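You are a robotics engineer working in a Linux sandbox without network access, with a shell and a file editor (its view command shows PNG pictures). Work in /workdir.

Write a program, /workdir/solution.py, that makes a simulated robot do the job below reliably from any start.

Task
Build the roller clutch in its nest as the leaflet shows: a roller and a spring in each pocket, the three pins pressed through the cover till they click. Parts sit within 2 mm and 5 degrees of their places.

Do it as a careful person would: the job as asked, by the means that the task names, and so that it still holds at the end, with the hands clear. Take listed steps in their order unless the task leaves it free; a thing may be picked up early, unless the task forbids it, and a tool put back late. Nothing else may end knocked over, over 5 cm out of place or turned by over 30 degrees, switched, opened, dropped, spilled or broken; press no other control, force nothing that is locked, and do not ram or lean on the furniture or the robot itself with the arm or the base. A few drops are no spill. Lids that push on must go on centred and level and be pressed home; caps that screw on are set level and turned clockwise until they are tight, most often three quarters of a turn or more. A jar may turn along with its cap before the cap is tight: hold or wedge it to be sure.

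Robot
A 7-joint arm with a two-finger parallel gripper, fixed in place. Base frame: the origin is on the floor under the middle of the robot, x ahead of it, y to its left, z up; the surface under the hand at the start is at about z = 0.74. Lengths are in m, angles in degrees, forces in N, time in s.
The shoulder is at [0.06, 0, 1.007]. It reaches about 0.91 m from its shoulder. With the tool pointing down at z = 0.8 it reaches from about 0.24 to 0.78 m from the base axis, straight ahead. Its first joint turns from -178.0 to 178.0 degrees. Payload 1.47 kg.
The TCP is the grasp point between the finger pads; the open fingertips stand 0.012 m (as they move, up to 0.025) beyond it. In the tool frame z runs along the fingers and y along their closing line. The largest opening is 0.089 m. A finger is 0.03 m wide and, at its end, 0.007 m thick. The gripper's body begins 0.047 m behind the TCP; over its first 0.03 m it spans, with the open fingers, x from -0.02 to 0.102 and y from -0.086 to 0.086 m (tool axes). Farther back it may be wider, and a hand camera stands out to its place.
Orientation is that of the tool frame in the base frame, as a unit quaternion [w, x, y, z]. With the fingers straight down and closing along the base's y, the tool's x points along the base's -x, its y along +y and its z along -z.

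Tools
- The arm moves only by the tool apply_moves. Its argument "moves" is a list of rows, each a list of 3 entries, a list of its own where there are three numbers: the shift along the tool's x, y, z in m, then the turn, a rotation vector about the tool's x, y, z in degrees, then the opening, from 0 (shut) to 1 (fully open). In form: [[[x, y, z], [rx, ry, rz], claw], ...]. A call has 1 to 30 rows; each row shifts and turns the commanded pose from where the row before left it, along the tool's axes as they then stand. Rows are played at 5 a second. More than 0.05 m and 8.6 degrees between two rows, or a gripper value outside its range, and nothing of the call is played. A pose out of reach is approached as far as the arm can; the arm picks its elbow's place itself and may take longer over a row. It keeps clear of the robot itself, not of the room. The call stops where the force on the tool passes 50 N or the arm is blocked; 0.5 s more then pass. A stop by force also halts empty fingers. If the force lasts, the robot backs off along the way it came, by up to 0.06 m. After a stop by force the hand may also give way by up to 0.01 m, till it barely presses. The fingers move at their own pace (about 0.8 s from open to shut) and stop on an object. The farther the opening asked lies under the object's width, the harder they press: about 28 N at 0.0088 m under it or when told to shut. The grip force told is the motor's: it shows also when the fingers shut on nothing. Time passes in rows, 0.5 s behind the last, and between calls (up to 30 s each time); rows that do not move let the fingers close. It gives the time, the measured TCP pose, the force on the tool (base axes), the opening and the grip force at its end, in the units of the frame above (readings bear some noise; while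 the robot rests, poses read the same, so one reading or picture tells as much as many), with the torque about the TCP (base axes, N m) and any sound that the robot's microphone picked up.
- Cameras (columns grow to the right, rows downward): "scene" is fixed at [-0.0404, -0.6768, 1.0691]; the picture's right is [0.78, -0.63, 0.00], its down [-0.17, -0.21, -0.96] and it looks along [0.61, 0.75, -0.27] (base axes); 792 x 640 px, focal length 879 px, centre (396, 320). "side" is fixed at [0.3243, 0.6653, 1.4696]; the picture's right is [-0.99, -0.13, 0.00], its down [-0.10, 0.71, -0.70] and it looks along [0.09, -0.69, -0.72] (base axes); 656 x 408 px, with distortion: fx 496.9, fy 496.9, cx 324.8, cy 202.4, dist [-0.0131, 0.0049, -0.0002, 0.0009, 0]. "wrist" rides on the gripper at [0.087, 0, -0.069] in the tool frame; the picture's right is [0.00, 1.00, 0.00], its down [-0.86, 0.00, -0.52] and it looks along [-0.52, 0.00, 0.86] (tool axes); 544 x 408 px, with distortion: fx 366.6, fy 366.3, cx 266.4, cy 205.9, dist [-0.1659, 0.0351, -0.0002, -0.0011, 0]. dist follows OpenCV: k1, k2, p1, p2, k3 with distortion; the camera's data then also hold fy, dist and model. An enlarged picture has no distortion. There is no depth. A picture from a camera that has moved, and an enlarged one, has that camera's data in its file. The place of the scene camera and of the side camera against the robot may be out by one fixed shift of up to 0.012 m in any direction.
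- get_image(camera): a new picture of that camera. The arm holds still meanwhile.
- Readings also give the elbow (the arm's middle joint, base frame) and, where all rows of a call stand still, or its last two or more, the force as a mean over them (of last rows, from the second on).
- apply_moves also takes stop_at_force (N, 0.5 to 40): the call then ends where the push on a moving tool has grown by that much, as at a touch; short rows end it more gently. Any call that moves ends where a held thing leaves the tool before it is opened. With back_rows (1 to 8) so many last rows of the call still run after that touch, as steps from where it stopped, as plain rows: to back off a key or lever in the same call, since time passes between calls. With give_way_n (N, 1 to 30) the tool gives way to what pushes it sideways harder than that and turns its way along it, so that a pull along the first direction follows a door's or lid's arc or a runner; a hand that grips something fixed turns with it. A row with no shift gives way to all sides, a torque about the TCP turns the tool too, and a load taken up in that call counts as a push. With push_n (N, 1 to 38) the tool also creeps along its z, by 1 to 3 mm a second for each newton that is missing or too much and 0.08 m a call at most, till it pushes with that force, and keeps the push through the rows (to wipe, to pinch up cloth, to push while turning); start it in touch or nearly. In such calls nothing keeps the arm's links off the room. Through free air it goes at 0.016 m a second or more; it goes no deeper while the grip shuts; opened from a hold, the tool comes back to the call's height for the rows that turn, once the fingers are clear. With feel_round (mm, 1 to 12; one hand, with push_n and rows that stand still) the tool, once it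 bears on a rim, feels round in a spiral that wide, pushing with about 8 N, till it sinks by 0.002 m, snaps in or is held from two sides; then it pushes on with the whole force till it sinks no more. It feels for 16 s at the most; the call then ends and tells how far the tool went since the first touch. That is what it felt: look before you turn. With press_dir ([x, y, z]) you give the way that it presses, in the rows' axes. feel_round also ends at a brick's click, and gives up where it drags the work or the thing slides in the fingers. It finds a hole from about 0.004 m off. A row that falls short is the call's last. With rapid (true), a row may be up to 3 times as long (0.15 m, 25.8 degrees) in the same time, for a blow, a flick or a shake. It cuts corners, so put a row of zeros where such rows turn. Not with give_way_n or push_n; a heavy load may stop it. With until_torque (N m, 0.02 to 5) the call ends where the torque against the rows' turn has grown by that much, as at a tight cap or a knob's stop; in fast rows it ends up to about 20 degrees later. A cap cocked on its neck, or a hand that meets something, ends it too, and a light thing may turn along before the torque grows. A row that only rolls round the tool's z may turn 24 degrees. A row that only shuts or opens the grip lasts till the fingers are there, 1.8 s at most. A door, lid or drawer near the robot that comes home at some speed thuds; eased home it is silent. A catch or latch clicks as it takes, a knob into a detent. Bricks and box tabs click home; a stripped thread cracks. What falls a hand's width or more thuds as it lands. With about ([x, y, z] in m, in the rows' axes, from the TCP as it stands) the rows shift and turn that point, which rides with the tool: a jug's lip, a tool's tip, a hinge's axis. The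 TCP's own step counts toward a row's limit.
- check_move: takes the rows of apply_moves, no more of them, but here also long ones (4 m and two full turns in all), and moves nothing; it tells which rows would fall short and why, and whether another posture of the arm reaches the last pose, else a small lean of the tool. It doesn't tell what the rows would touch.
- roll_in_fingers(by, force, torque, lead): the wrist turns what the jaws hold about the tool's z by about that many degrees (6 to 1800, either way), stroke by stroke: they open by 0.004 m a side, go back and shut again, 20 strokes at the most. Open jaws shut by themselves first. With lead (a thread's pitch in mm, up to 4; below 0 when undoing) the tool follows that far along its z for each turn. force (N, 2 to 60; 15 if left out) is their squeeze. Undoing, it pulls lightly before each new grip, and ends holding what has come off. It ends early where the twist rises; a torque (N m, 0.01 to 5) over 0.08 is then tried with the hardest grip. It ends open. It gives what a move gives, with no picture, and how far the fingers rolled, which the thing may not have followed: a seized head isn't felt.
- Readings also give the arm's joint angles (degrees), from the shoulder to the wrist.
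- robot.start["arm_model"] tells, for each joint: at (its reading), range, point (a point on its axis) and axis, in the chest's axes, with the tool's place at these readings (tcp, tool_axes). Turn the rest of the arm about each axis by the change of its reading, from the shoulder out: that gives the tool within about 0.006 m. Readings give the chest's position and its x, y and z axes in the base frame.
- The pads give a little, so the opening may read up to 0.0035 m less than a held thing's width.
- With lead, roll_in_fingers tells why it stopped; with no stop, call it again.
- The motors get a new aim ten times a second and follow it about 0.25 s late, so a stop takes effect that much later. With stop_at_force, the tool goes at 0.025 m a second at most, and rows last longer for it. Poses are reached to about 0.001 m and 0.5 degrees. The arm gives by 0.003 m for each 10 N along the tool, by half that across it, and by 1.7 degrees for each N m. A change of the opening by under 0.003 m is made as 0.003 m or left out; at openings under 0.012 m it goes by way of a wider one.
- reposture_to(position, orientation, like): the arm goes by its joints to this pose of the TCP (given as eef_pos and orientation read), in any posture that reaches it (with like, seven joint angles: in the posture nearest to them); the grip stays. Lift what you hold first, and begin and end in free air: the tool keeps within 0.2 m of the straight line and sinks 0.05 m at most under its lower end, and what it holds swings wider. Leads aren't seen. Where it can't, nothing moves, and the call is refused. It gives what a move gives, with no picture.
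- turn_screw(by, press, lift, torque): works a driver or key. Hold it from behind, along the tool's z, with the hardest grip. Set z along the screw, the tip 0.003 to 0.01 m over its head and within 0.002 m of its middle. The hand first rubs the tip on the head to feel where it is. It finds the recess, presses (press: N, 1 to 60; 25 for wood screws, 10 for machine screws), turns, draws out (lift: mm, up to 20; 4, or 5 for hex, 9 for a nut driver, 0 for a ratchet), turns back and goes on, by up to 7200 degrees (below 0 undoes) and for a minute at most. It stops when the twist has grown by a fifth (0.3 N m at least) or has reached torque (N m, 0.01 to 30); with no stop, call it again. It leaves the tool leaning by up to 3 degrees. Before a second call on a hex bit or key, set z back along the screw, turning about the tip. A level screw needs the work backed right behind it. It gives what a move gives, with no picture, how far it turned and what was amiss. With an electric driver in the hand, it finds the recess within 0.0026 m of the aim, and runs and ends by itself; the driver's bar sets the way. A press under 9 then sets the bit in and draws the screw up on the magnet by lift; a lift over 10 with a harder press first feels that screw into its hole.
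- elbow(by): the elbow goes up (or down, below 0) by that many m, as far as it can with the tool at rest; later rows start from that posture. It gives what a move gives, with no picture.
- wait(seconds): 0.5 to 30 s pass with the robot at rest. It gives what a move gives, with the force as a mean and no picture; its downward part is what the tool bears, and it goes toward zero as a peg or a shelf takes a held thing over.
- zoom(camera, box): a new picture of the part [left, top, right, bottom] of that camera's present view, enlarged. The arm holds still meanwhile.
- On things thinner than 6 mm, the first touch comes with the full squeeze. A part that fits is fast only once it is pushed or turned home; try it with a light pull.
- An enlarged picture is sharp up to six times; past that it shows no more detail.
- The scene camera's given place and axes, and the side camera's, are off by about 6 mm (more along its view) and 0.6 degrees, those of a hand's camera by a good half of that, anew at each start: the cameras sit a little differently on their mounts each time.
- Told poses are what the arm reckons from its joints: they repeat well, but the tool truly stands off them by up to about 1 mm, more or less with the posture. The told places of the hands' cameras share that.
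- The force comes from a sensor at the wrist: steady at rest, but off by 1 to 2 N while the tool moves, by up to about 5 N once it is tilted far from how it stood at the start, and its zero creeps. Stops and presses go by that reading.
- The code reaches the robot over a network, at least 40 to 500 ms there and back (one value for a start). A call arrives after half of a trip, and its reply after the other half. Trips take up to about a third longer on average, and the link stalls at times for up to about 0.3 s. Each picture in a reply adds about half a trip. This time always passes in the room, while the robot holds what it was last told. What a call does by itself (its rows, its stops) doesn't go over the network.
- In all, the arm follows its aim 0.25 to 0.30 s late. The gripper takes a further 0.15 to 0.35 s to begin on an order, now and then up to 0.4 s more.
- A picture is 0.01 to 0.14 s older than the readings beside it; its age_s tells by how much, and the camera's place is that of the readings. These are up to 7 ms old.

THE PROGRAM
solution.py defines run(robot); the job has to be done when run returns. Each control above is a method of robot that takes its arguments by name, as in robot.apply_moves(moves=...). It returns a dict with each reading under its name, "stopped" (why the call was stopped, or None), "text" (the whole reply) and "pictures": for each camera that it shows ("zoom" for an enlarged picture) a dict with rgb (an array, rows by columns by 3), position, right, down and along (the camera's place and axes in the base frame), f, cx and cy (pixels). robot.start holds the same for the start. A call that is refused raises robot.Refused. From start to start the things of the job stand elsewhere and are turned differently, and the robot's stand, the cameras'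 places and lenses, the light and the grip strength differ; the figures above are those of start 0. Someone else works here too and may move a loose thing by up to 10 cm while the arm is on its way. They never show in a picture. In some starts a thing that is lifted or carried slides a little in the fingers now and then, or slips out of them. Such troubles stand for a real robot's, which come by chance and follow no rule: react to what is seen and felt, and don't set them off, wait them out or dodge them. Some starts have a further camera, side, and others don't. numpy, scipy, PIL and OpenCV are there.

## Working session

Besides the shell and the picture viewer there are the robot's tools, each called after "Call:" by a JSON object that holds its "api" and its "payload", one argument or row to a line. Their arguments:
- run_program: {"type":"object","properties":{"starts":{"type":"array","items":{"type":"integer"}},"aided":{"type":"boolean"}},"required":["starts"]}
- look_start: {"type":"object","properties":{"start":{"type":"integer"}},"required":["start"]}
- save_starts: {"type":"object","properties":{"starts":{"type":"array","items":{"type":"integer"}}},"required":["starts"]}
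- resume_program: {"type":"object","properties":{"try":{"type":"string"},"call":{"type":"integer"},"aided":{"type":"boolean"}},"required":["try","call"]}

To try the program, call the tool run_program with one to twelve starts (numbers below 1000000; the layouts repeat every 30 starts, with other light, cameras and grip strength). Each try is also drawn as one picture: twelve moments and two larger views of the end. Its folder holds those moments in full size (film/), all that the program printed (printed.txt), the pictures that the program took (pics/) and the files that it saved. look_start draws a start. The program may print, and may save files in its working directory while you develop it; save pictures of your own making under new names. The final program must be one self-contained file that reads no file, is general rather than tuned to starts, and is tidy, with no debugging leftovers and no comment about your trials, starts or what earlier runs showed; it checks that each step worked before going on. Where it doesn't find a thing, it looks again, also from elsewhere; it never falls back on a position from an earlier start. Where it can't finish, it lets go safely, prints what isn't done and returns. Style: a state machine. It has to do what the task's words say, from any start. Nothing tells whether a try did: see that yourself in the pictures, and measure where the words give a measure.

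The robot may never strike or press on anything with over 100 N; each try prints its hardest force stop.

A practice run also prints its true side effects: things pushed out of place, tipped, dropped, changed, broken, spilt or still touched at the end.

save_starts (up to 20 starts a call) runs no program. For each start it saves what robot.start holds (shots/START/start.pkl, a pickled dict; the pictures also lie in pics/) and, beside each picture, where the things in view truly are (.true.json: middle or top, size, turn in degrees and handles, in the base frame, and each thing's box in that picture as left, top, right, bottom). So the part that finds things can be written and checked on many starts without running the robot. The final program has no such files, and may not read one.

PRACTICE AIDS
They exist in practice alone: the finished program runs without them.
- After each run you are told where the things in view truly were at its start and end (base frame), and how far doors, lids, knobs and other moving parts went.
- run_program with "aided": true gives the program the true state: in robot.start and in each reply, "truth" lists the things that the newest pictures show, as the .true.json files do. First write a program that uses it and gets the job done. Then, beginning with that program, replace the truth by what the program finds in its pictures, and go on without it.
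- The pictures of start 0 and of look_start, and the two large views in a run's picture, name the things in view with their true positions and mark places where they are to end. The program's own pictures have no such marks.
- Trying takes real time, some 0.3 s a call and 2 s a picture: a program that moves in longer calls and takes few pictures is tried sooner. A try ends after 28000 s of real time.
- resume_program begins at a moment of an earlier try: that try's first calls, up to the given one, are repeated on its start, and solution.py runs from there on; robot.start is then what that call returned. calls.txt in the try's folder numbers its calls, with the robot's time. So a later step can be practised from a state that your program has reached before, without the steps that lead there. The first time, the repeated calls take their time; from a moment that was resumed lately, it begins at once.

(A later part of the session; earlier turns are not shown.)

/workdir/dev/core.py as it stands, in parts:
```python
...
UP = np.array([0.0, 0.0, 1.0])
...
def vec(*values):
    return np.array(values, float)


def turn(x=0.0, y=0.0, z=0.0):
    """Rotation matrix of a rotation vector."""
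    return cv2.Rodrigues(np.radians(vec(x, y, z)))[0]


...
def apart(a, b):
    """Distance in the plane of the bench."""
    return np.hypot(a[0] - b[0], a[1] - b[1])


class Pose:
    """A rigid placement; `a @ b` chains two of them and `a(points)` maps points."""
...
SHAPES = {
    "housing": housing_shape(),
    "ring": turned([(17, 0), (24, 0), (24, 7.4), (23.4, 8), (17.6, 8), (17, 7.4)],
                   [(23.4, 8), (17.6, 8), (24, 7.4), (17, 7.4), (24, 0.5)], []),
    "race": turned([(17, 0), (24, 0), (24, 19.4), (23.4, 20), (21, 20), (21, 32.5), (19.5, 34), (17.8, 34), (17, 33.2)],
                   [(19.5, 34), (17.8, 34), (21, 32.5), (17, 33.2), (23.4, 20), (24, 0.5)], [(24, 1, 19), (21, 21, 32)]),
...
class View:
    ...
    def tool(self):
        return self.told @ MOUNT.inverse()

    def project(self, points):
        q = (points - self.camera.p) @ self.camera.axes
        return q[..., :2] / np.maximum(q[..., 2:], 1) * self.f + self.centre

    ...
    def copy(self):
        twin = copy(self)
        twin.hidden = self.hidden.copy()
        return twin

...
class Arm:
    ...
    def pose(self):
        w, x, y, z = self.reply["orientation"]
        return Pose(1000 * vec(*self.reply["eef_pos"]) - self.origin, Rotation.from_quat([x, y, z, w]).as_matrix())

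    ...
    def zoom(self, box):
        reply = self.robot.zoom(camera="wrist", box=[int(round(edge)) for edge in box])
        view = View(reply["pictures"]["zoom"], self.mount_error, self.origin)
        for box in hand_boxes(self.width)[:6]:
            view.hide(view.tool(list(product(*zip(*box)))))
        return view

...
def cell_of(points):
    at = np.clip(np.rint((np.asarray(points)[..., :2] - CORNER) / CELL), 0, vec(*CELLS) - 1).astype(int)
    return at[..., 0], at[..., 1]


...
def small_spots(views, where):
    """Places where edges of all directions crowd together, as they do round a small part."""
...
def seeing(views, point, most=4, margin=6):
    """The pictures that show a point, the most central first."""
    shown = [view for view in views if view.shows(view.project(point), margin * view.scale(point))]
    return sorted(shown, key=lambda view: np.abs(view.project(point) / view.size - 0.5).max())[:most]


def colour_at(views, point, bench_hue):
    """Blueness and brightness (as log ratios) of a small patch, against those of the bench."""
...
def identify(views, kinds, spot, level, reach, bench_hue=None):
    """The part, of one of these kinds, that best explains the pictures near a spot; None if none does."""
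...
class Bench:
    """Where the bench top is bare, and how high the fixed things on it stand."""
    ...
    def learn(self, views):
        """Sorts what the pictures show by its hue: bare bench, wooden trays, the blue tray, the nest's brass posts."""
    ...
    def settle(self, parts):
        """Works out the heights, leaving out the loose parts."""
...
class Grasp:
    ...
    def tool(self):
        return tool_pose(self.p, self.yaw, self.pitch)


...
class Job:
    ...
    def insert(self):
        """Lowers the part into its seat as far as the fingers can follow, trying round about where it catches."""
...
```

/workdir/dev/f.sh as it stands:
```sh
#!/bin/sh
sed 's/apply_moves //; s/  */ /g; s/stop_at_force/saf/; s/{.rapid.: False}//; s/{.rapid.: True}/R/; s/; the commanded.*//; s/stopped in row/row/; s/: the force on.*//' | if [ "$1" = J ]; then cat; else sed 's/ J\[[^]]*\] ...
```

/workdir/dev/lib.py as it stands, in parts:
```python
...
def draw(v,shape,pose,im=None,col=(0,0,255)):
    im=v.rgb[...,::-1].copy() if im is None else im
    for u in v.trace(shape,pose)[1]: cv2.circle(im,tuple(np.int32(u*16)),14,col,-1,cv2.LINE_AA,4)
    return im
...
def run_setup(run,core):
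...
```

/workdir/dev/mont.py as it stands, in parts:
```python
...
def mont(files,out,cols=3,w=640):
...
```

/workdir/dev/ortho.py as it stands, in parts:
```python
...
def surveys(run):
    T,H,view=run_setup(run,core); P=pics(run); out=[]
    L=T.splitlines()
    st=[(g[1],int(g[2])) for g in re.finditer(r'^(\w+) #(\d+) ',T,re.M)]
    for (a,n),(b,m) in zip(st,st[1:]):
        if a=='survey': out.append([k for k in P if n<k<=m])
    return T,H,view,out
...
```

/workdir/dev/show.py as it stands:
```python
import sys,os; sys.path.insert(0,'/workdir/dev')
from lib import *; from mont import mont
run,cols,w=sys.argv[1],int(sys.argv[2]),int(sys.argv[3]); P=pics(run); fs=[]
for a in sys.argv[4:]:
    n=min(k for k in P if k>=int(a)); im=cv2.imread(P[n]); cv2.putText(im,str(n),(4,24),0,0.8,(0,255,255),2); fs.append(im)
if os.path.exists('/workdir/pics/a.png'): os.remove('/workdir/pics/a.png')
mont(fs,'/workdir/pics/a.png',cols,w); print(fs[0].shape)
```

```bash
cd /workdir && sed -n '/^recover #2[5-9][0-9] roller3/,/^survey/p' runs/014_start9/log.txt | dev/f.sh | head -30; grep -n "seat roller\|^approach\|inspect\|held\|  housing" runs/014_start9/log.txt | sed -n 1,46p | cut -c1-170; python3 dev/show.py 014_start9 3 520 180 191 192 262 263 264
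```

```text
recover #254 roller3
 #255 t318.4 n3  p[585. 138.2 115.3] e[0.1 0.5 0.3] w11.8 F[-0.3, 0.5, -0.6] 
set_down #255 roller3
 #256 t321.2 n11  p[463.9 89.9 50.1] e[-0.6 -0.5 -0.5] w11.8 F[-0.1, 0.7, -0.3] 
 held exp[ 7.66 -0.04 38.64] dfoot[ 0.82 0.73 -0.01] dmid[ 0.66 0.7 -0.01] rot[-0.17 1. 0.07] s0.60 true[ 0.7 -0.3 -1.3] t1
 #258 t322.6 n3  p[465. 90.5 43.1] e[ 0.5 0.2 -0.5] w11.8 F[-0.1, 0.8, -0.3] 
 #259 t324.4 n9 {'saf': 2} p[464.8 90.6 38.4] e[0.3 0.2 2.8] w11.8 F[0.4, 0.4, 0.1] row 6
 #260 t326.3 n3 p[464.8 90.6 38.4] e[0. 0. 0.] w18.9 F[0.1, 0.4, -0.1] 
 #261 t327.3 n2  p[464.9 90.5 63.9] e[ 0.1 -0. 0.5] w18.9 F[-0.3, 0.2, -0.6] 
recover #261 roller3
 #262 t328.9 n3 p[464.9 90.5 63.9] e[ 0.1 -0. 0.3] w26.6 F[-0.2, 0.3, -0.4] 
 #263 t330.1 n3 p[464.2 89.9 150.6] e[-0.7 -0.6 0.6] w26.6 F[0.3, 0.1, 0.3] 
check #263 roller3
 #264 t331.5 n4 R p[558.6 104.6 110.6] e[-0.7 -0.6 0.5] w26.6 F[-0.1, 0.2, 0.1] 
 housing [617.53 118.25] yaw90.46 z1.0 s0.84
 seat roller2 1 d[-0.5 -0.3 0. ] y-0.0 s0.77 true[ 0.3 -0.7 -0.5] y60 t0
 seat roller3 0 d[-0.8 11. 0. ] y0.0 s0.21
 seat roller4 0 d[-0.8 11.9 0. ] y0.0 s0.19
 seat roller5 0 d[-1.8 -0.7 0. ] y0.0 s0.21
 seat roller6 0 d[-2. 8.8 0. ] y-0.0 s0.19
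 seat roller7 0 d[-0.9 11.7 0. ] y0.0 s0.18
survey #271 roller3
33:approach #61 ring0
36:  inspect ring [ 504.9 -140.     5. ] y-0 t0 s0.50 foot 1.0 moved [ 0.2  0.3 -1.2] true[ 506. -139.    4.] y-153.0 t0
44:  held exp[ 0.11  0.01 26.24] dfoot[-0.93  0.72  0.67] dmid[-0.87  0.73  0.67] rot[ 0.05 -0.76  0.02] s0.54 true[ 0.5 -0.8 -2.3] t0
60:  housing [617.41 117.94] yaw90.44 z1.2 s0.81
62:approach #81 race1
65:  inspect race [ 563.8 -287.5   18.4] y0 t0 s0.54 foot 1.4 moved [-1.4 -0.2 -0.4] true[ 565. -286.   17.] y-24.0 t0
73:  held exp[-0.29 -0.02 46.84] dfoot[-0.01  0.72 -0.18] dmid[-0.01  0.73 -0.18] rot[ 0.01  0.   -0.  ] s0.66 true[ 0.  -1.3 -1.8] t0
89:  housing [617.14 118.02] yaw90.43 z1.1 s0.87
91:approach #101 roller2
94:  inspect roller [509.  101.8  10.3] y-0 t0 s0.33 foot 0.8 moved [0.7 1.2 0.8] 
101:  housing [617.42 118.02] yaw90.46 z1.1 s0.85
102:  seat roller2 0 d[-2.3  4.2  0. ] y0.0 s0.19
103:  seat roller3 0 d[-0.8 10.9  0. ] y0.0 s0.23
104:  seat roller4 0 d[-2.3  9.6  0. ] y0.0 s0.23
105:  seat roller5 0 d[-2.  11.9  0. ] y-0.0 s0.23
106:  seat roller6 0 d[-1.7  4.   0. ] y0.0 s0.20
107:  seat roller7 0 d[-2.  -1.2  0. ] y0.0 s0.18
128:approach #158 roller2
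131:  inspect roller [448.  -42.9  10.5] y-0 t0 s0.56 foot 1.0 moved [-2.6 -0.1 -0.2] true[449. -41.   9.] y56.0 t0
139:  housing [618.61 117.61] yaw90.55 z1.1 s0.68
140:  held exp[-7.42  0.   39.24] dfoot[ 0.68  1.01 -0.95] dmid[ 0.61  0.94 -0.95] rot[-0.42  0.41  0.08] s0.66 true[ 0.6  0.1 -2.2] t1
156:  housing [617.79 117.84] yaw90.49 z1.0 s0.81
157:  seat roller2 1 d[-0.4 -0.4  0. ] y0.0 s0.77 true[ 0.8 -0.5 -0.5] y60 t0
158:approach #182 roller3
161:  inspect roller [429.3 141.1  11.4] y0 t0 s0.62 foot 1.9 moved [-1.4 -1.   1.1] true[430. 143.   9.] y-179.0 t0
169:  housing [617.55 118.2 ] yaw90.43 z1.1 s0.82
170:  held exp[ 7.66 -0.04 38.64] dfoot[0.44 0.73 0.13] dmid[0.43 0.71 0.13] rot[-0.07  0.05  0.  ] s0.68 true[ 0.4 -0.6 -1.6] t0
240:  held exp[ 7.66 -0.04 38.64] dfoot[ 0.82  0.73 -0.01] dmid[ 0.66  0.7  -0.01] rot[-0.17  1.    0.07] s0.60 true[ 0.7 -0.3 -1.3] t1
250:  housing [617.53 118.25] yaw90.46 z1.0 s0.84
251:  seat roller2 1 d[-0.5 -0.3  0. ] y-0.0 s0.77 true[ 0.3 -0.7 -0.5] y60 t0
252:  seat roller3 0 d[-0.8 11.   0. ] y0.0 s0.21
253:  seat roller4 0 d[-0.8 11.9  0. ] y0.0 s0.19
254:  seat roller5 0 d[-1.8 -0.7  0. ] y0.0 s0.21
255:  seat roller6 0 d[-2.   8.8  0. ] y-0.0 s0.19
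256:  seat roller7 0 d[-0.9 11.7  0. ] y0.0 s0.18
279:approach #314 roller3
282:  inspect roller [430.9 273.1  11.3] y0 t0 s0.70 foot 1.8 moved [-1.6  0.5  2.5] true[431. 274.   9.] y69.0 t0
290:  housing [617.48 118.24] yaw90.39 z1.0 s0.81
291:  held exp[ 7.59  0.04 38.75] dfoot[ 0.96  0.62 -0.15] dmid[ 0.92  0.65 -0.15] rot[ 0.16  0.28 -0.02] s0.71 true[-0.1 -1.  -1.4] t0
300:  housing [617.27 118.48] yaw90.43 z1.1 s0.81
301:  seat roller3 1 d[-0.5  0.4  0. ] y-0.0 s0.71 true[-0.8 -1.  -0.5] y-33 t0
302:approach #331 roller4
313:  housing [617.23 118.31] yaw90.47 z1.0 s0.85
314:  seat roller2 1 d[-0.5 -0.4  0. ] y-0.0 s0.78 true[ 0.3 -1.  -0.5] y60 t0
315:  seat roller3 1 d[-0.6  0.5  0. ] y0.0 s0.76 true[-0.7 -1.2 -0.5] y-33 t0
316:  seat roller4 0 d[-2.1  9.6  0. ] y-0.0 s0.24
(410, 544, 3)
```

View /workdir/pics/a.png

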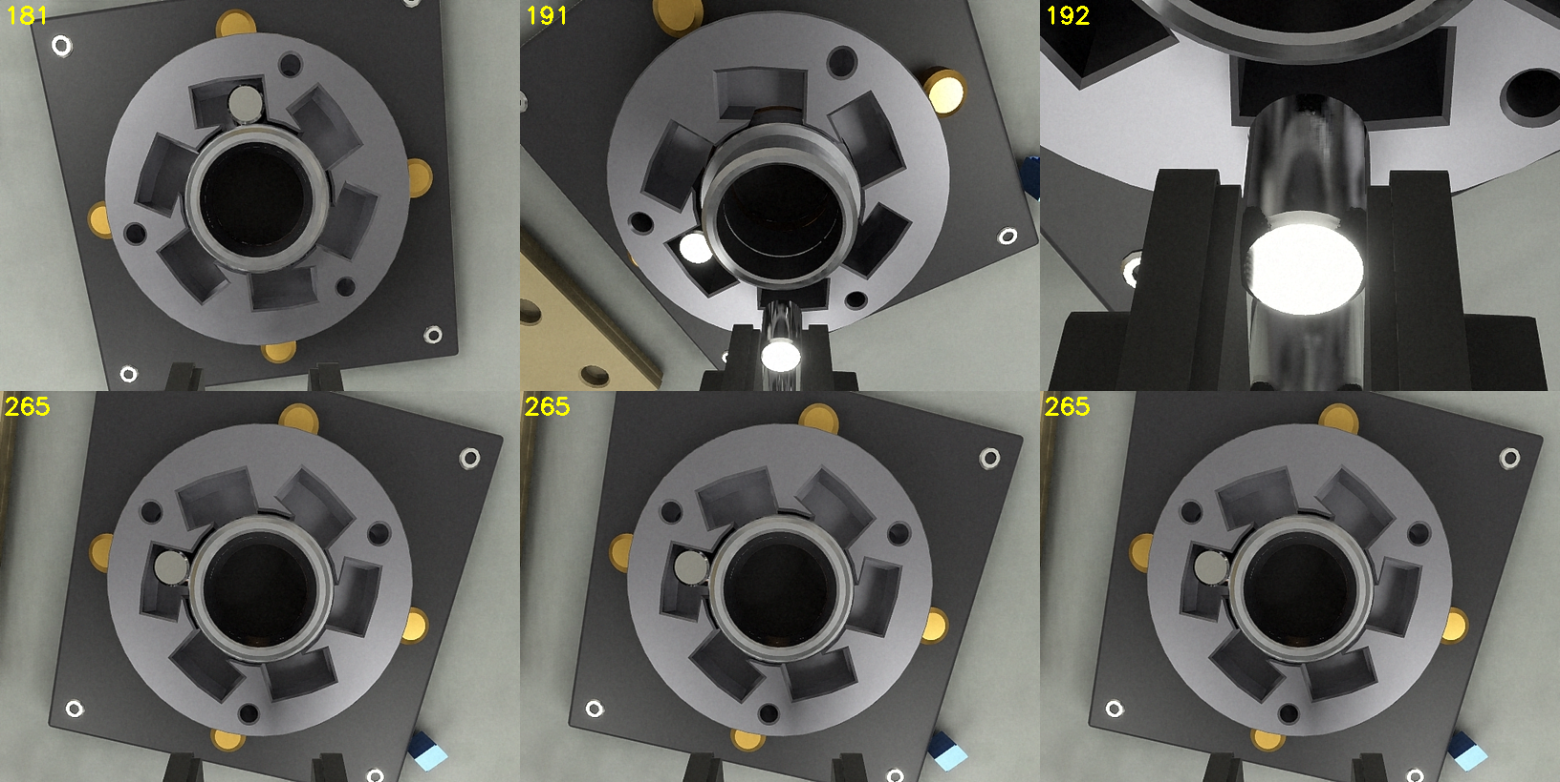

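```bash
cd /workdir && sed -n '/^approach #314 roller3/,/^approach #331/p' runs/014_start9/log.txt | dev/f.sh J 170;  sed -n '/^approach #158 roller2/,/^approach #182/p' runs/014_start9/log.txt | dev/f.sh J 170; grep "#19[0-4] " runs/014_start9/log.txt | dev/f.sh J 170; grep calib runs/014_start9/log.txt
```

```text
approach #314 roller3
 #315 t380.7 n9 R p[380. 228.9 72.7] e[-0.3 0.2 -0.4] w26.6 F[0.1, 0.4, -0.2] J[12, 1, 22, 144, 0, 34, -4] 
 #317 t382.9 n7 R p[413.8 257.4 59.1] e[-0.6 0. 0.5] w26.6 F[0.2, 0.5, -0.2] J[14, 11, 21, 135, -7, 34, 1] 
 inspect roller [430.9 273.1 11.3] y0 t0 s0.70 foot 1.8 moved [-1.6 0.5 2.5] true[431. 274. 9.] y69.0 t0
 grasp fit [425.19 268.31 38.72] tw4 pitch0.0 c0.01 o22
pick #318 roller3
 #319 t385.1 n7 R p[425.1 268.4 48.7] e[-0.1 0.1 0.2] w21.8 F[-0.1, 0.2, 0.1] J[15, 15, 20, 132, -9, 33, 3] 
 #320 t386.9 n6 {'saf': 4} p[425.1 268.2 38.7] e[-0.1 -0.1 0. ] w21.8 F[-0.3, 0.3, 0.0] J[15, 17, 20, 132, -10, 32, 3] 
 #321 t388.5 n3 p[425.1 268.2 38.7] e[-0.1 -0.1 0. ] w11.8 F[-0.4, 0.3, 0.2] J[15, 17, 20, 132, -10, 32, 3] 
carry #321 roller3
 #322 t392.3 n16  p[584.9 137.7 94.1] e[ 0.4 0.6 -0.6] w11.8 F[-0.5, 0.3, 0.0] J[9, 23, 6, 110, -3, 46, 46] 
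 housing [617.48 118.24] yaw90.39 z1.0 s0.81
 held exp[ 7.59 0.04 38.75] dfoot[ 0.96 0.62 -0.15] dmid[ 0.92 0.65 -0.15] rot[ 0.16 0.28 -0.02] s0.71 true[-0.1 -1. -1.4] t0
insert #324 roller3
 #325 t393.8 n3  p[584. 136.7 85.1] e[-0.4 -0.4 -0.1] w11.8 F[-0.2, 0.4, -0.3] J[9, 23, 5, 110, -3, 45, 46] 
 #326 t397.2 n14 {'saf': 4} p[584.9 137.2 70.2] e[0.5 0.2 0.1] w11.8 F[-0.3, 0.7, 0.1] J[9, 25, 5, 110, -3, 43, 46] 
 #327 t398.6 n3 p[584.9 137.2 70.3] e[0.5 0.2 0.2] w18.5 F[-0.3, 0.6, 0.1] J[9, 25, 5, 110, -3, 43, 46] 
 #328 t399.6 n2  p[584.8 137.1 91.4] e[0.4 0. 0. ] w18.5 F[-0.2, 0.3, -0.3] J[9, 23, 5, 110, -3, 46, 46] 
 reached 31.5 offset [0. 0.] slant 0
check #328 roller3
 #329 t401.2 n5 R p[565.6 147.7 110.2] e[ 0. -0.1 0.1] w25.5 F[-0.9, 0.5, -0.3] J[21, 13, -1, 125, -27, 31, 71] 
 housing [617.27 118.48] yaw90.43 z1.1 s0.81
 seat roller3 1 d[-0.5 0.4 0. ] y-0.0 s0.71 true[-0.8 -1. -0.5] y-33 t0
approach #331 roller4
approach #158 roller2
 #159 t195.6 n8 R p[382.8 -31.2 76.2] e[-0.6 -0.3 1. ] w26.3 F[-0.2, 0.4, 0.3] J[11, -11, -18, 157, -6, 33, 9] 
 #161 t197.4 n5 R p[427.1 -38.9 60.2] e[-0.2 -0.2 -0.4] w26.3 F[0.2, 0.1, 0.2] J[12, 0, -18, 149, 0, 30, 4] 
 inspect roller [448. -42.9 10.5] y-0 t0 s0.56 foot 1.0 moved [-2.6 -0.1 -0.2] true[449. -41. 9.] y56.0 t0
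 grasp fit [455.35 -44.2 38.72] tw-4 pitch0.0 c0.01 o22
pick #162 roller2
 #163 t199.7 n7 R p[455.2 -43.9 48.2] e[-0.1 0.3 -0.3] w22.6 F[-0.4, 0.5, 0.1] J[12, 6, -18, 143, 4, 29, 0] 
 #164 t201.6 n6 {'saf': 4} p[455.3 -44. 39. ] e[-0.1 0.2 0.3] w22.6 F[-0.3, 0.3, -0.2] J[12, 8, -17, 144, 5, 28, 0] 
 #165 t203.4 n3 p[455.3 -44. 39.2] e[-0.1 0.2 0.5] w11.8 F[-0.3, 0.2, 0.1] J[12, 8, -17, 143, 5, 28, 0] 
carry #165 roller2
 #166 t209.0 n25  p[616.9 155.7 94.9] e[-0.3 -0.2 -0.3] w11.8 F[-0.3, 0.2, -0.4] J[16, 29, -1, 100, 1, 50, -75] 
 housing [618.61 117.61] yaw90.55 z1.1 s0.68
 held exp[-7.42 0. 39.24] dfoot[ 0.68 1.01 -0.95] dmid[ 0.61 0.94 -0.95] rot[-0.42 0.41 0.08] s0.66 true[ 0.6 0.1 -2.2] t1
insert #168 roller2
 #169 t210.5 n3  p[618.3 155.5 85.5] e[ 0. 0.1 -0.2] w11.8 F[0.0, 0.2, -0.1] J[16, 30, -1, 100, 1, 49, -75] 
 #170 t212.5 n14 {'saf': 4} p[618.1 155.4 80.9] e[-0.2 -0. 10.8] w11.8 F[0.2, 0.2, -0.1] J[16, 30, -1, 100, 1, 49, -75] row 7
 #171 t213.7 n3 p[618. 155.7 79.7] e[-0.2 0.3 0.1] w11.8 F[0.2, 0.4, 0.0] J[16, 30, -1, 100, 1, 49, -75] 
 #172 t214.9 n3 p[618.1 155.5 78.7] e[-0.1 0.1 0.4] w11.8 F[-0.1, 0.4, 0.0] J[16, 30, -1, 100, 1, 48, -75] 
 #173 t216.1 n3 p[618. 155.5 77.5] e[-0.2 0.1 0.5] w11.8 F[-0.1, 0.3, -0.2] J[16, 30, -1, 100, 1, 48, -75] 
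 #174 t217.3 n3 p[618.1 155.4 75.4] e[-0.1 -0. -0.3] w11.8 F[-0.2, 0.5, -0.2] J[16, 31, -1, 100, 1, 48, -75] 
 #175 t218.5 n3 p[618.1 155.5 74.4] e[ 0. 0.1 -0. ] w11.8 F[-0.2, 0.4, 0.0] J[16, 31, -1, 100, 1, 48, -75] 
 #176 t219.7 n3 p[618. 155.6 73.4] e[-0.1 0.2 0.3] w11.8 F[-0.2, 0.2, 0.1] J[16, 31, -1, 100, 1, 48, -75] 
 #177 t220.9 n3 p[618. 155.6 72.1] e[-0.1 0.2 0.3] w11.8 F[-0.3, 0.2, 0.6] J[16, 31, -1, 100, 1, 48, -75] 
 #178 t222.5 n3 p[618. 155.7 72.1] e[-0.1 0.3 0.3] w18.5 F[-0.4, 0.3, 0.7] J[16, 31, -1, 100, 1, 48, -75] 
 #179 t223.5 n2  p[618.7 155.6 91.3] e[0.6 0.1 0.1] w18.5 F[-0.1, -0.2, 0.4] J[16, 29, 0, 99, 0, 50, -75] 
 reached 32.9 offset [0. 0.] slant 0
check #179 roller2
 #180 t225.4 n6 R p[609.9 58.6 111. ] e[-0.3 0.1 0.9] w25.5 F[-0.1, 0.3, 0.4] J[-3, 22, 3, 110, 23, 47, -98] 
 housing [617.79 117.84] yaw90.49 z1.0 s0.81
 seat roller2 1 d[-0.4 -0.4 0. ] y0.0 s0.77 true[ 0.8 -0.5 -0.5] y60 t0
approach #182 roller3
 #190 t239.2 n12  p[584.7 136.6 94.8] e[ 0. -0. 0.2] w11.8 F[-0.1, -0.3, -0.3] J[11, 23, 3, 109, -2, 47, 45] 
insert #192 roller3
 #193 t240.7 n3  p[584.3 137.3 85.4] e[-0.1 0.3 0.3] w11.8 F[0.1, -0.1, -0.2] J[11, 23, 3, 110, -2, 46, 45] 
 #194 t242.2 n14 {'saf': 4} p[584.6 137.3 82.6] e[ 0.1 0.4 12.5] w11.8 F[-0.1, 0.2, 0.5] J[11, 24, 3, 110, -2, 45, 45] row 4
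calibrate #4 ring0
  calib 8 [ 3.4  -0.26 -0.37] [ 0.4  -0.02 -0.92] [617.71 118.14  -0.02] 90.46686665242831
```

```bash
cd /workdir && ls runs/014_start9/film; sed -n 186,197p runs/014_start9/calls.txt | cut -c1-250; python3 - <<'EOF'
import sys; sys.path.insert(0,'dev')
import core; from core import *; from lib import *; from mont import mont
T,H,view=run_setup('014_start9',core)
ims=[]
for n,h,held in((191,(617.55,118.2,90.43),7.66),(192,(617.55,118.2,90.43),7.66),(323,(617.48,118.24,90.39),7.59),(324,(617.48,118.24,90.39),7.59)):
    v=view(n); v.hidden[:]=0; Hh=Pose((h[0],h[1],1),turn(z=h[2]))
    im=draw(v,SHAPES['housing'],Hh); im=draw(v,SHAPES['race'],Hh@Pose((0,0,24)),im,(0,255,0))
    r=v.tool@Pose((held,0,38.64),turn(x=180)); im=draw(v,SHAPES['roller'],r,im,(255,255,0)); ims.append(im)
mont(ims,'pics/a.png',2,760)
EOF
```

```text
00_0s.png
01_37s.png
02_93s.png
03_130s.png
04_197s.png
05_276s.png
06_340s.png
07_485s.png
08_678s.png
09_844s.png
10_985s.png
11_1106s.png
186 230.3 s zoom
187 232.6 s apply_moves
188 234.4 s apply_moves
189 236.2 s apply_moves
190 239.2 s apply_moves
191 239.2 s zoom
192 239.4 s zoom
193 240.7 s apply_moves
194 242.2 s apply_moves
195 243.4 s apply_moves
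196 244.6 s apply_moves
197 245.8 s apply_moves
```

View /workdir/pics/a.png

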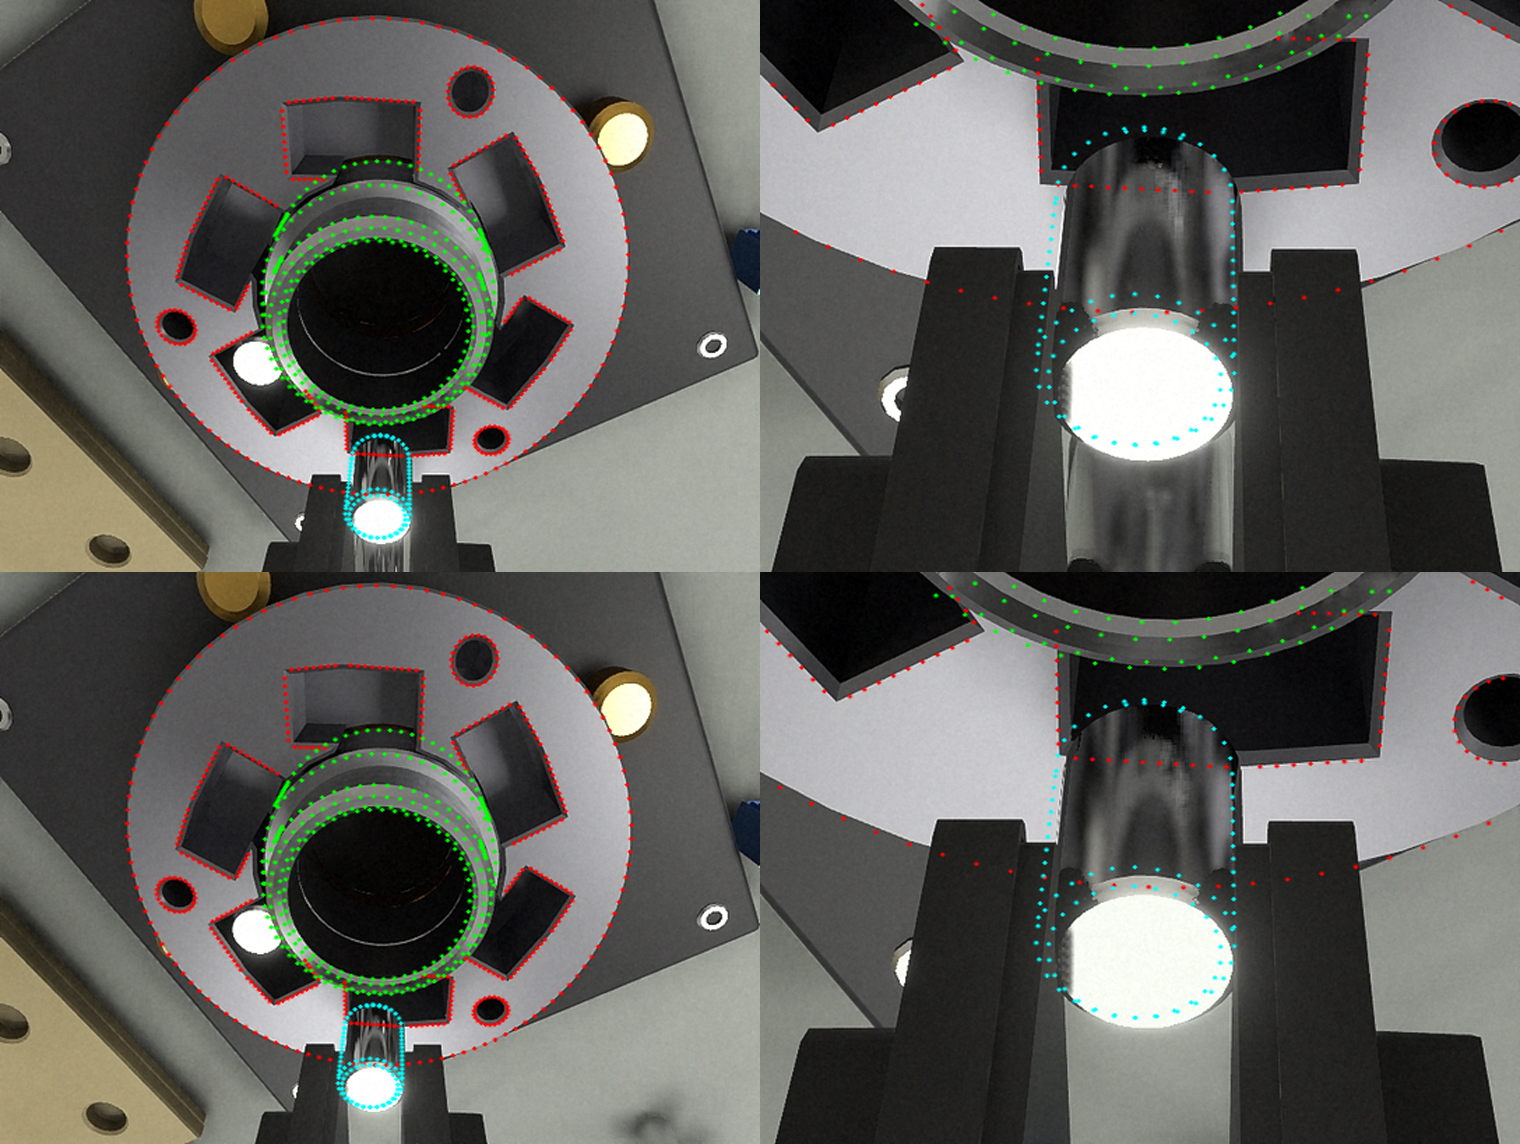

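```bash
cd /workdir && grep -n "parts" runs/014_start9/log.txt | head -2 | sed 's/| spring[^|]*//g; s/| pin[^|]*//g; s/  */ /g' | cut -c1-600; grep -v "^   #" runs/014_start8/log.txt | sed -n '/spring11/,$p' | head -30 | cut -c1-170; grep -n "parts" runs/014_start8/log.txt | head -1 | sed 's/  */ /g' | cut -c1-1000; python3 dev/ortho.py 014_start8 014_start3 014_start11
```

```text
32: parts ring [ 504.6 -140.3 6.1] y-0 t0 s0.70 | race [ 565.2 -287.3 18.8] y0 t0 s0.69 | cover [633.3 -74. 8.7] y24 t0 s0.48 | roller [508.4 100.6 9.5] y-0 t0 s0.44 | roller [409.6 137.2 10.3] y0 t0 s0.40 | roller [457.5 433.8 10. ] y-0 t0 s0.34 | roller [430.6 272.4 9.9] y0 t0 s0.32 | roller [392.1 242.3 11.1] y0 t0 s0.31 | roller [450. -41.6 9.6] y-0 t0 s0.29
127: parts cover [631.6 -73.8 8.5] y24 t0 s0.46 | roller [450.6 -42.8 10.8] y0 t0 s0.38 | roller [430.7 142. 10.2] y-0 t0 s0.35 | roller [409. 136.5 10.9] y-0 t0 s0.34 | roller [ 248.2 -310.6 10. ] y-48 t48 s0.31 | roller [392.5 241.7 10.4] y-0 t0 s0.30 | roller [458.7 433.5 10.2] y0 t0 s0.28 | roller [240.4 231.2 5.9] y180 t101 s0.27 | roller [679.3 540.1 6. ] y-179 t93 s0.27 | roller [679.2 487.7 6.1] y-159 t91 s0.26 | roller [430.9 273.4 9.8] y0 t0 s0.26
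approach #328 spring11
  inspect spring [711.1  95.6  10. ] y159 t0 s0.77 foot 0.5 moved [-0.6 -0.2  1.1] true[711.  95.   9.] y-22.0 t0
  grasp shift [708.63  89.04  35.97] tw62 pitch0 c3.50 o21
pick #332 spring11
set_down #335 spring11
  held exp[ 7.3  -0.02 36.53] dfoot[-0.1  -0.13 -0.37] dmid[-0.02 -0.11 -0.37] rot[ 0.14 -0.48 -0.25] s0.73 true[-1.  -0.2 -1. ] t0
approach #341 spring11
  inspect spring [696.3  59.5   9.6] y156 t0 s0.77 foot 0.1 moved [ 0.2 -0.4  0.3] true[696.  59.   9.] y-25.0 t0
  grasp shift [696.29  59.48  35.97] tw60 pitch0 c3.40 o20
pick #345 spring11
set_down #348 spring11
  held exp[-0.45 -0.01 36.21] dfoot[-0.09 -0.02 -0.5 ] dmid[-0.05  0.06 -0.5 ] rot[ 0.45 -0.27  1.62] s0.71 true[-0.7  0.2  0.1] t1
approach #354 spring11
  inspect spring [696.9  59.7   9.6] y155 t0 s0.77 foot 0.1 moved [ 0.6 -0.2  0.1] true[697.  59.   9.] y-25.0 t0
  grasp shift [696.87  59.73  35.97] tw60 pitch0 c3.40 o20
pick #358 spring11
set_down #361 spring11
  held exp[-0.29 -0.02 35.91] dfoot[ 0.08 -0.01 -0.51] dmid[ 0.1   0.05 -0.51] rot[ 0.34 -0.15  1.08] s0.71 true[-0.6  0.2 -0.8] t1
approach #367 spring11
  inspect spring [697.1  59.8   9.7] y156 t0 s0.77 foot 0.2 moved [ 1.1 -0.9  0.3] true[697.  59.   9.] y-25.0 t0
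  grasp shift [697.13  59.78  35.97] tw60 pitch0 c3.40 o20
pick #371 spring11
set_down #374 spring11
  held exp[-0.26  0.01 35.81] dfoot[ 0.11 -0.22 -0.58] dmid[ 0.2  -0.27 -0.58] rot[-0.31 -0.56 -0.6 ] s0.69 true[-0.6  0.5 -0.7] t0
approach #380 spring11
  inspect spring [695.8  59.8   9.8] y155 t0 s0.79 foot 0.3 moved [-0.5 -0.6  0.1] true[696.  59.   9.] y-25.0 t0
  grasp shift [695.79  59.85  35.97] tw60 pitch0 c3.40 o20
pick #384 spring11
set_down #387 spring11
  held exp[-0.12 -0.03 36.41] dfoot[-0.01 -0.06 -0.45] dmid[ 0.05 -0.   -0.45] rot[ 0.33 -0.39  1.41] s0.71 true[-0.6  0.6 -0.5] t1
34: parts ring [ 571.8 -466.9 1.4] y0 t0 s0.63 | race [ 421.9 -455.1 17.2] y0 t0 s0.53 | cover [ 462.4 -283.5 7.1] y75 t0 s0.59 | spring [660.6 -80.3 9.4] y48 t0 s0.66 | spring [430.7 259.4 9.7] y165 t0 s0.60 | spring [695.4 27.4 9.7] y74 t0 s0.58 | spring [711.6 95.8 8.9] y155 t0 s0.57 | pin [ 657.5 -235.5 13.6] y0 t0 s0.45 | spring [431.7 85.9 10.1] y84 t0 s0.43 | pin [ 551.5 -256.6 12.8] y-0 t0 s0.43 | roller [711.6 198. 9.1] y-0 t0 s0.43 | roller [787.6 193. 8.3] y-0 t0 s0.42 | roller [749.4 165.7 8.7] y0 t0 s0.41 | roller [379. 253.3 8.7] y-0 t0 s0.39 | pin [ 479.3 -186.5 12.9] y-0 t0 s0.37 | roller [452. 11.8 9.3] y0 t0 s0.37 | roller [ 539.7 -157.7 9.6] y0 t0 s0.36 | spring [415.2 117.3 9.4] y168 t0m s0.34 | roller [625.3 335.1 11.8] y90 t53 s0.29
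```

View /workdir/pics/a.png

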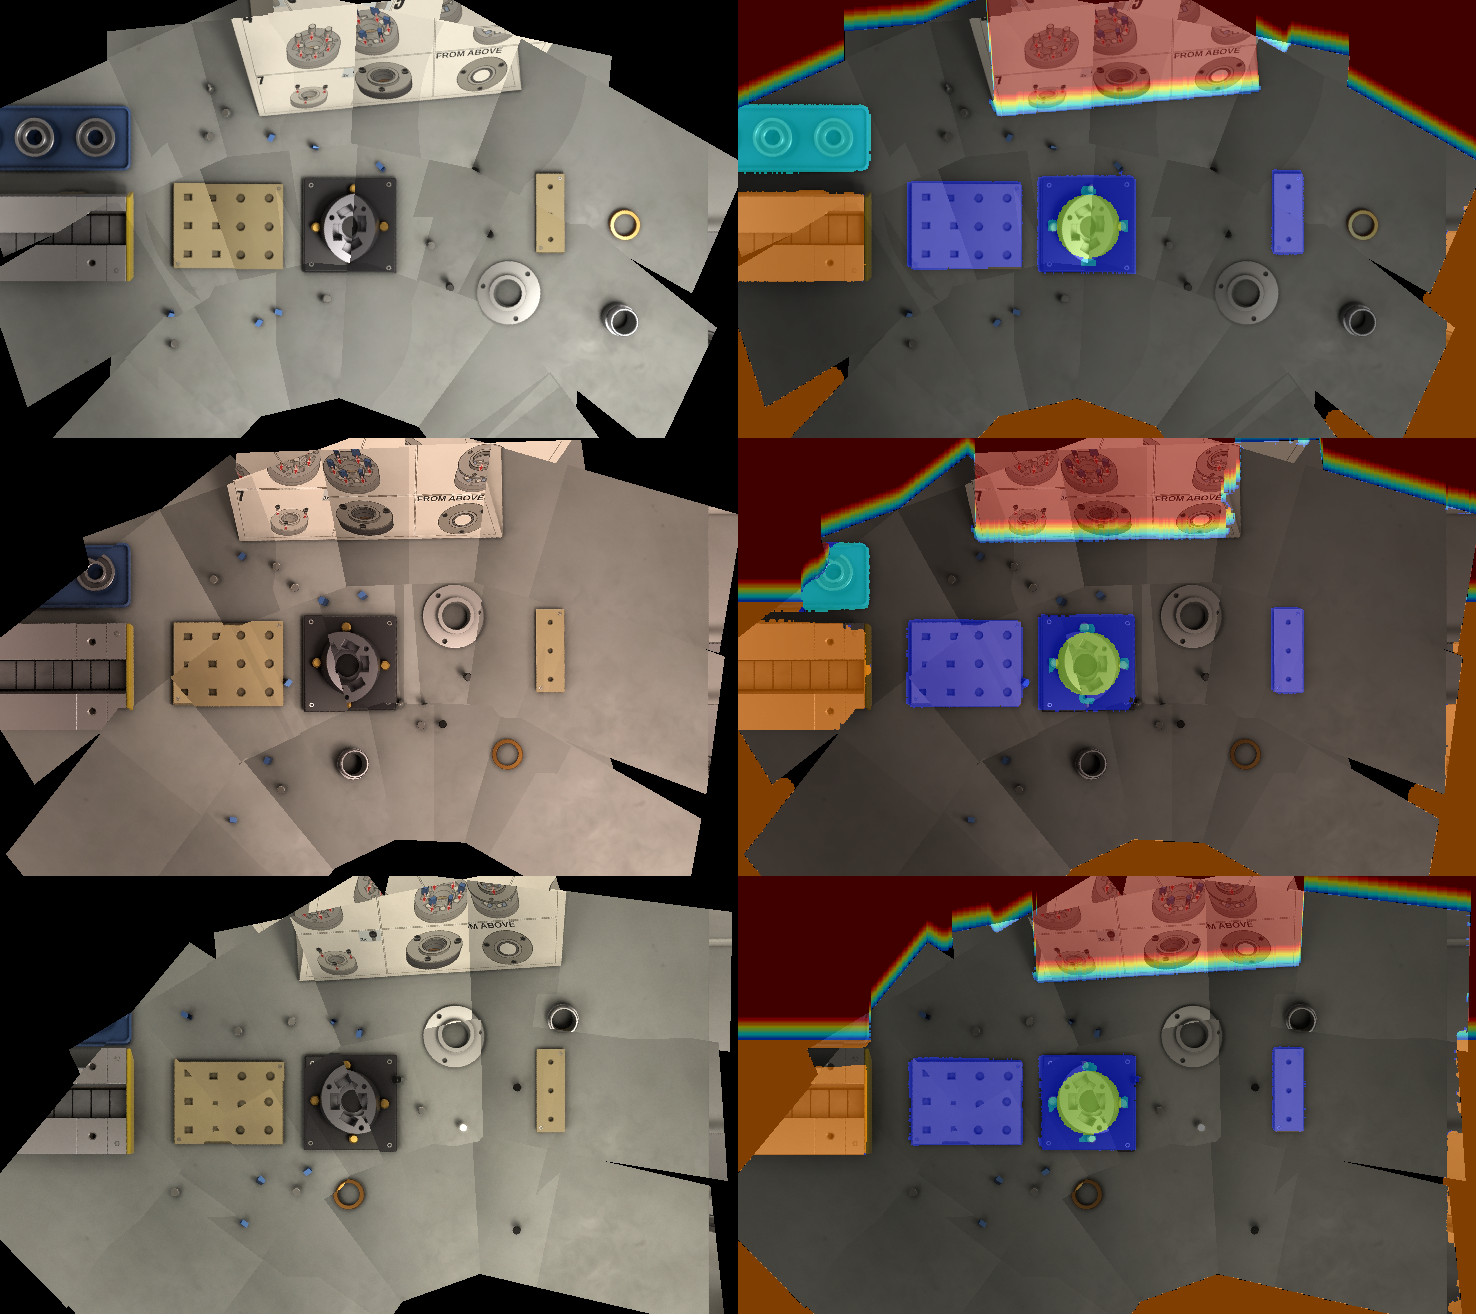

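```bash
cd /workdir && cat > dev/miss.py <<'EOF'
import sys; sys.path.insert(0,'/workdir/dev')
from ortho import *; from mont import mont
ims=[]
for run,k,kind,p in (('014_start3',0,'roller',(691,209)),('014_start2',0,'spring',(691,296)),('014_start12',4,'spring',(668,412)),('014_start12',1,'roller',(607,556)),('014_start6',1,'spring',(643,36)),('014_start9',0,'roller',(430,143)),('014_start9',2,'roller',(473,93))):
    T,H,view,S=surveys(run); V=[view(n) for n in S[k]]; p=vec(*p,0)
    b=Bench(H,V); b.learn(V); b.settle([])
    sp=small_spots(V,b.zone); near=min(sp,key=lambda s:apart(s,p))
    print(run,kind,'spot',near-p,'h',b.heights[cell_of(p)],'views',len(seeing(V,p+12*UP,9)))
    close=seeing(V,near+12*UP,3)
    around=np.array([colour_at(close,near+(x,y,12),b.hue) for x in(-6,0,6) for y in(-6,0,6)]); print('  ',around.max(0),around.min(0))
    r=identify(close,[kind],near,0,9,b.hue); print('  ',r and (r.middle,r.score,r.pose.tilt))
    for v in (seeing(V,p+12*UP,3)*3)[:3]:
        u=v.project(p+10*UP); ims.append(cv2.resize(cv2.getRectSubPix(v.rgb[...,::-1].copy(),(100,100),tuple(u)),(200,200),interpolation=cv2.INTER_CUBIC))
mont(ims,'pics/a.png',6,200)
EOF
python3 dev/miss.py
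```

```text
014_start3 roller spot [3. 7. 0.] h 0.0 views 2
   [ 0.   -0.45] [-0.05 -1.12]
   (array([691.37, 210.01,   9.32]), np.float64(0.4509482608502493), np.float64(0.0))
014_start2 spring spot [-3. 14.  0.] h 0.0 views 4
   [ 0.52 -0.  ] [-0.   -0.53]
   (array([687.34, 301.89,  11.4 ]), np.float64(0.24873020139505847), np.float64(0.0))
014_start12 spring spot [-2. 12.  0.] h 0.0 views 3
   [ 0.79 -0.05] [-0.   -0.48]
   (array([669.42, 415.2 ,   2.83]), np.float64(0.26995882855265385), np.float64(89.24188273186678))
014_start12 roller spot [1. 2. 0.] h 0.0 views 2
   [-0.01  0.09] [-1.04 -0.45]
   None
014_start6 spring spot [-7. 16.  0.] h 0.0 views 3
   [ 0.21 -0.37] [-0. -1.]
   None
014_start9 roller spot [-24.   1.   0.] h 0.0 views 3
   [ 0.01 -0.08] [-0.02 -0.45]
   (array([409.65, 136.59,   9.44]), np.float64(0.3932784339094924), np.float64(0.0))
014_start9 roller spot [-15.   1.   0.] h 0.0 views 2
   [ 0.01 -0.22] [-0.04 -0.4 ]
   (array([453.25,  87.85,  10.41]), np.float64(0.29568908943257927), np.float64(0.0))
```

View /workdir/pics/a.png

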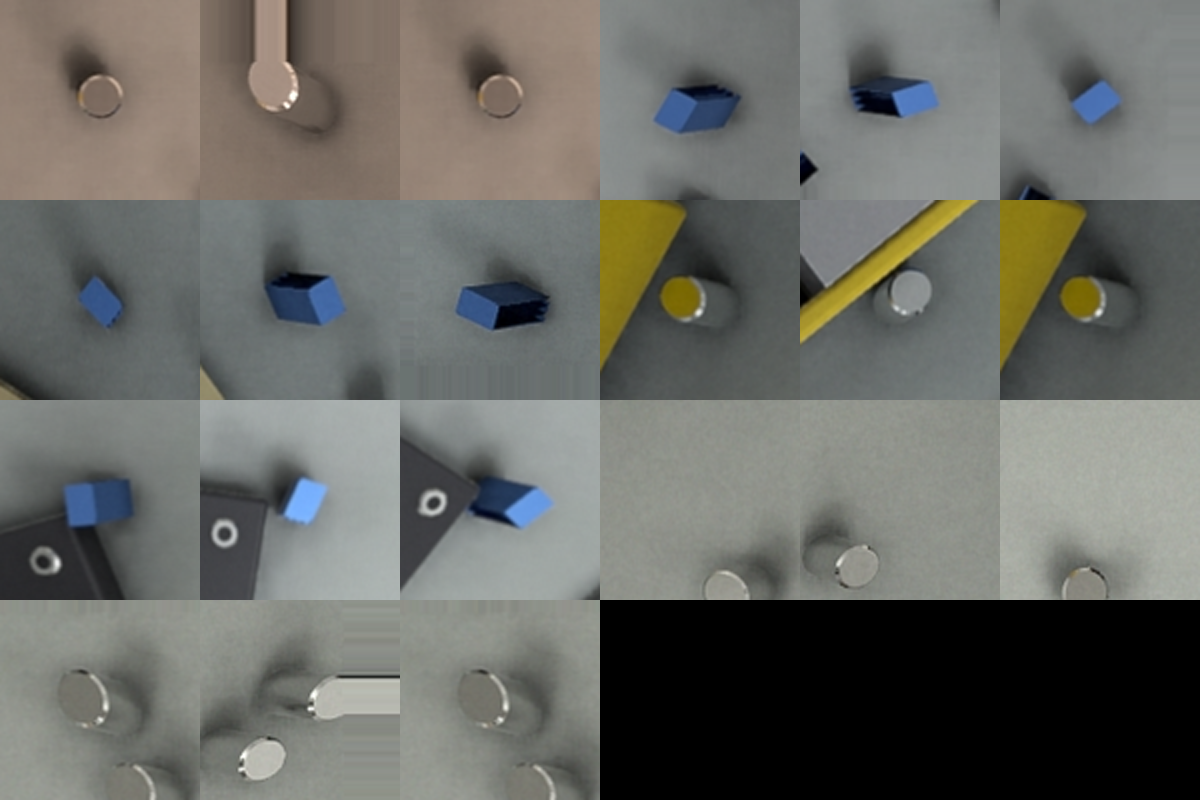

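```bash
cd /workdir && cp -r src src_v3 && cat > solution.py <<'EOF'
def run(robot):
    for box in ([0,0,290,218],[0,0,290,290],[0,0,200,300],[0,0,544,200]):
        z=robot.zoom(camera="wrist",box=box)["pictures"]["zoom"]
        print(box,z["rgb"].shape,z["f"],z["cx"],z["cy"])
EOF
```

```text
(no output)
```

Call:
{"api": "run_program", "payload": {
  "starts": [0]
}}

```text
start 0: the program ran to its end; ended at 1 s after 4 calls; force stops 0; side effects: none; picture: runs/015_start0/film.png
truly, at the start (base frame, m): clutch roller middle [0.317, 0.222, 0.749], turned -149.0 degrees; accordion spring middle [0.376, 0.159, 0.749], turned 69.0 degrees; clutch roller middle [0.413, -0.085, 0.749], turned -8.0 degrees; accordion spring middle [0.438, 0.256, 0.749], turned 114.0 degrees; clutch roller middle [0.704, -0.021, 0.749], turned -51.0 degrees; accordion spring middle [0.446, 0.115, 0.749], turned -172.0 degrees; clutch roller middle [0.433, 0.01, 0.749], turned 178.0 degrees; accordion spring middle [0.373, 0.315, 0.749], turned -97.0 degrees; clutch roller middle [0.417, -0.019, 0.749], turned -21.0 degrees; accordion spring middle [0.395, 0.021, 0.749], turned -19.0 degrees; clutch roller middle [0.697, 0.079, 0.749], turned 12.0 degrees; accordion spring middle [0.661, -0.02, 0.745], turned -173.0 degrees; bronze thrust ring middle [0.715, 0.169, 0.744], turned -180.0 degrees; inner race middle [0.394, 0.075, 0.757], turned 84.0 degrees; clutch cover middle [0.355, -0.223, 0.748], turned -12.0 degrees; locking pin middle [0.502, -0.225, 0.752], turned 108.0 degrees
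truly, at the end (base frame, m): clutch roller middle [0.317, 0.222, 0.749], turned -149.0 degrees; accordion spring middle [0.376, 0.159, 0.749], turned 69.0 degrees; clutch roller middle [0.413, -0.085, 0.749], turned -8.0 degrees; accordion spring middle [0.438, 0.256, 0.749], turned 114.0 degrees; clutch roller middle [0.704, -0.021, 0.749], turned -51.0 degrees; accordion spring middle [0.446, 0.115, 0.749], turned -172.0 degrees; clutch roller middle [0.433, 0.01, 0.749], turned 178.0 degrees; accordion spring middle [0.373, 0.315, 0.749], turned -97.0 degrees; clutch roller middle [0.417, -0.019, 0.749], turned -21.0 degrees; accordion spring middle [0.395, 0.021, 0.749], turned -19.0 degrees; clutch roller middle [0.697, 0.079, 0.749], turned 12.0 degrees; accordion spring middle [0.661, -0.02, 0.745], turned -173.0 degrees; bronze thrust ring middle [0.715, 0.169, 0.744], turned -180.0 degrees; inner race middle [0.394, 0.075, 0.757], turned 84.0 degrees; clutch cover middle [0.355, -0.223, 0.748], turned -12.0 degrees; locking pin middle [0.502, -0.225, 0.752], turned 108.0 degrees
[0, 0, 290, 218] (410, 544, 3) 592.6 502.0 387.8
[0, 0, 290, 290] (410, 544, 3) 450.3 408.1 294.7
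[0, 0, 200, 300] (410, 544, 3) 435.4 394.8 285.0
[0, 0, 544, 200] (410, 544, 3) 312.3 263.9 213.1
```

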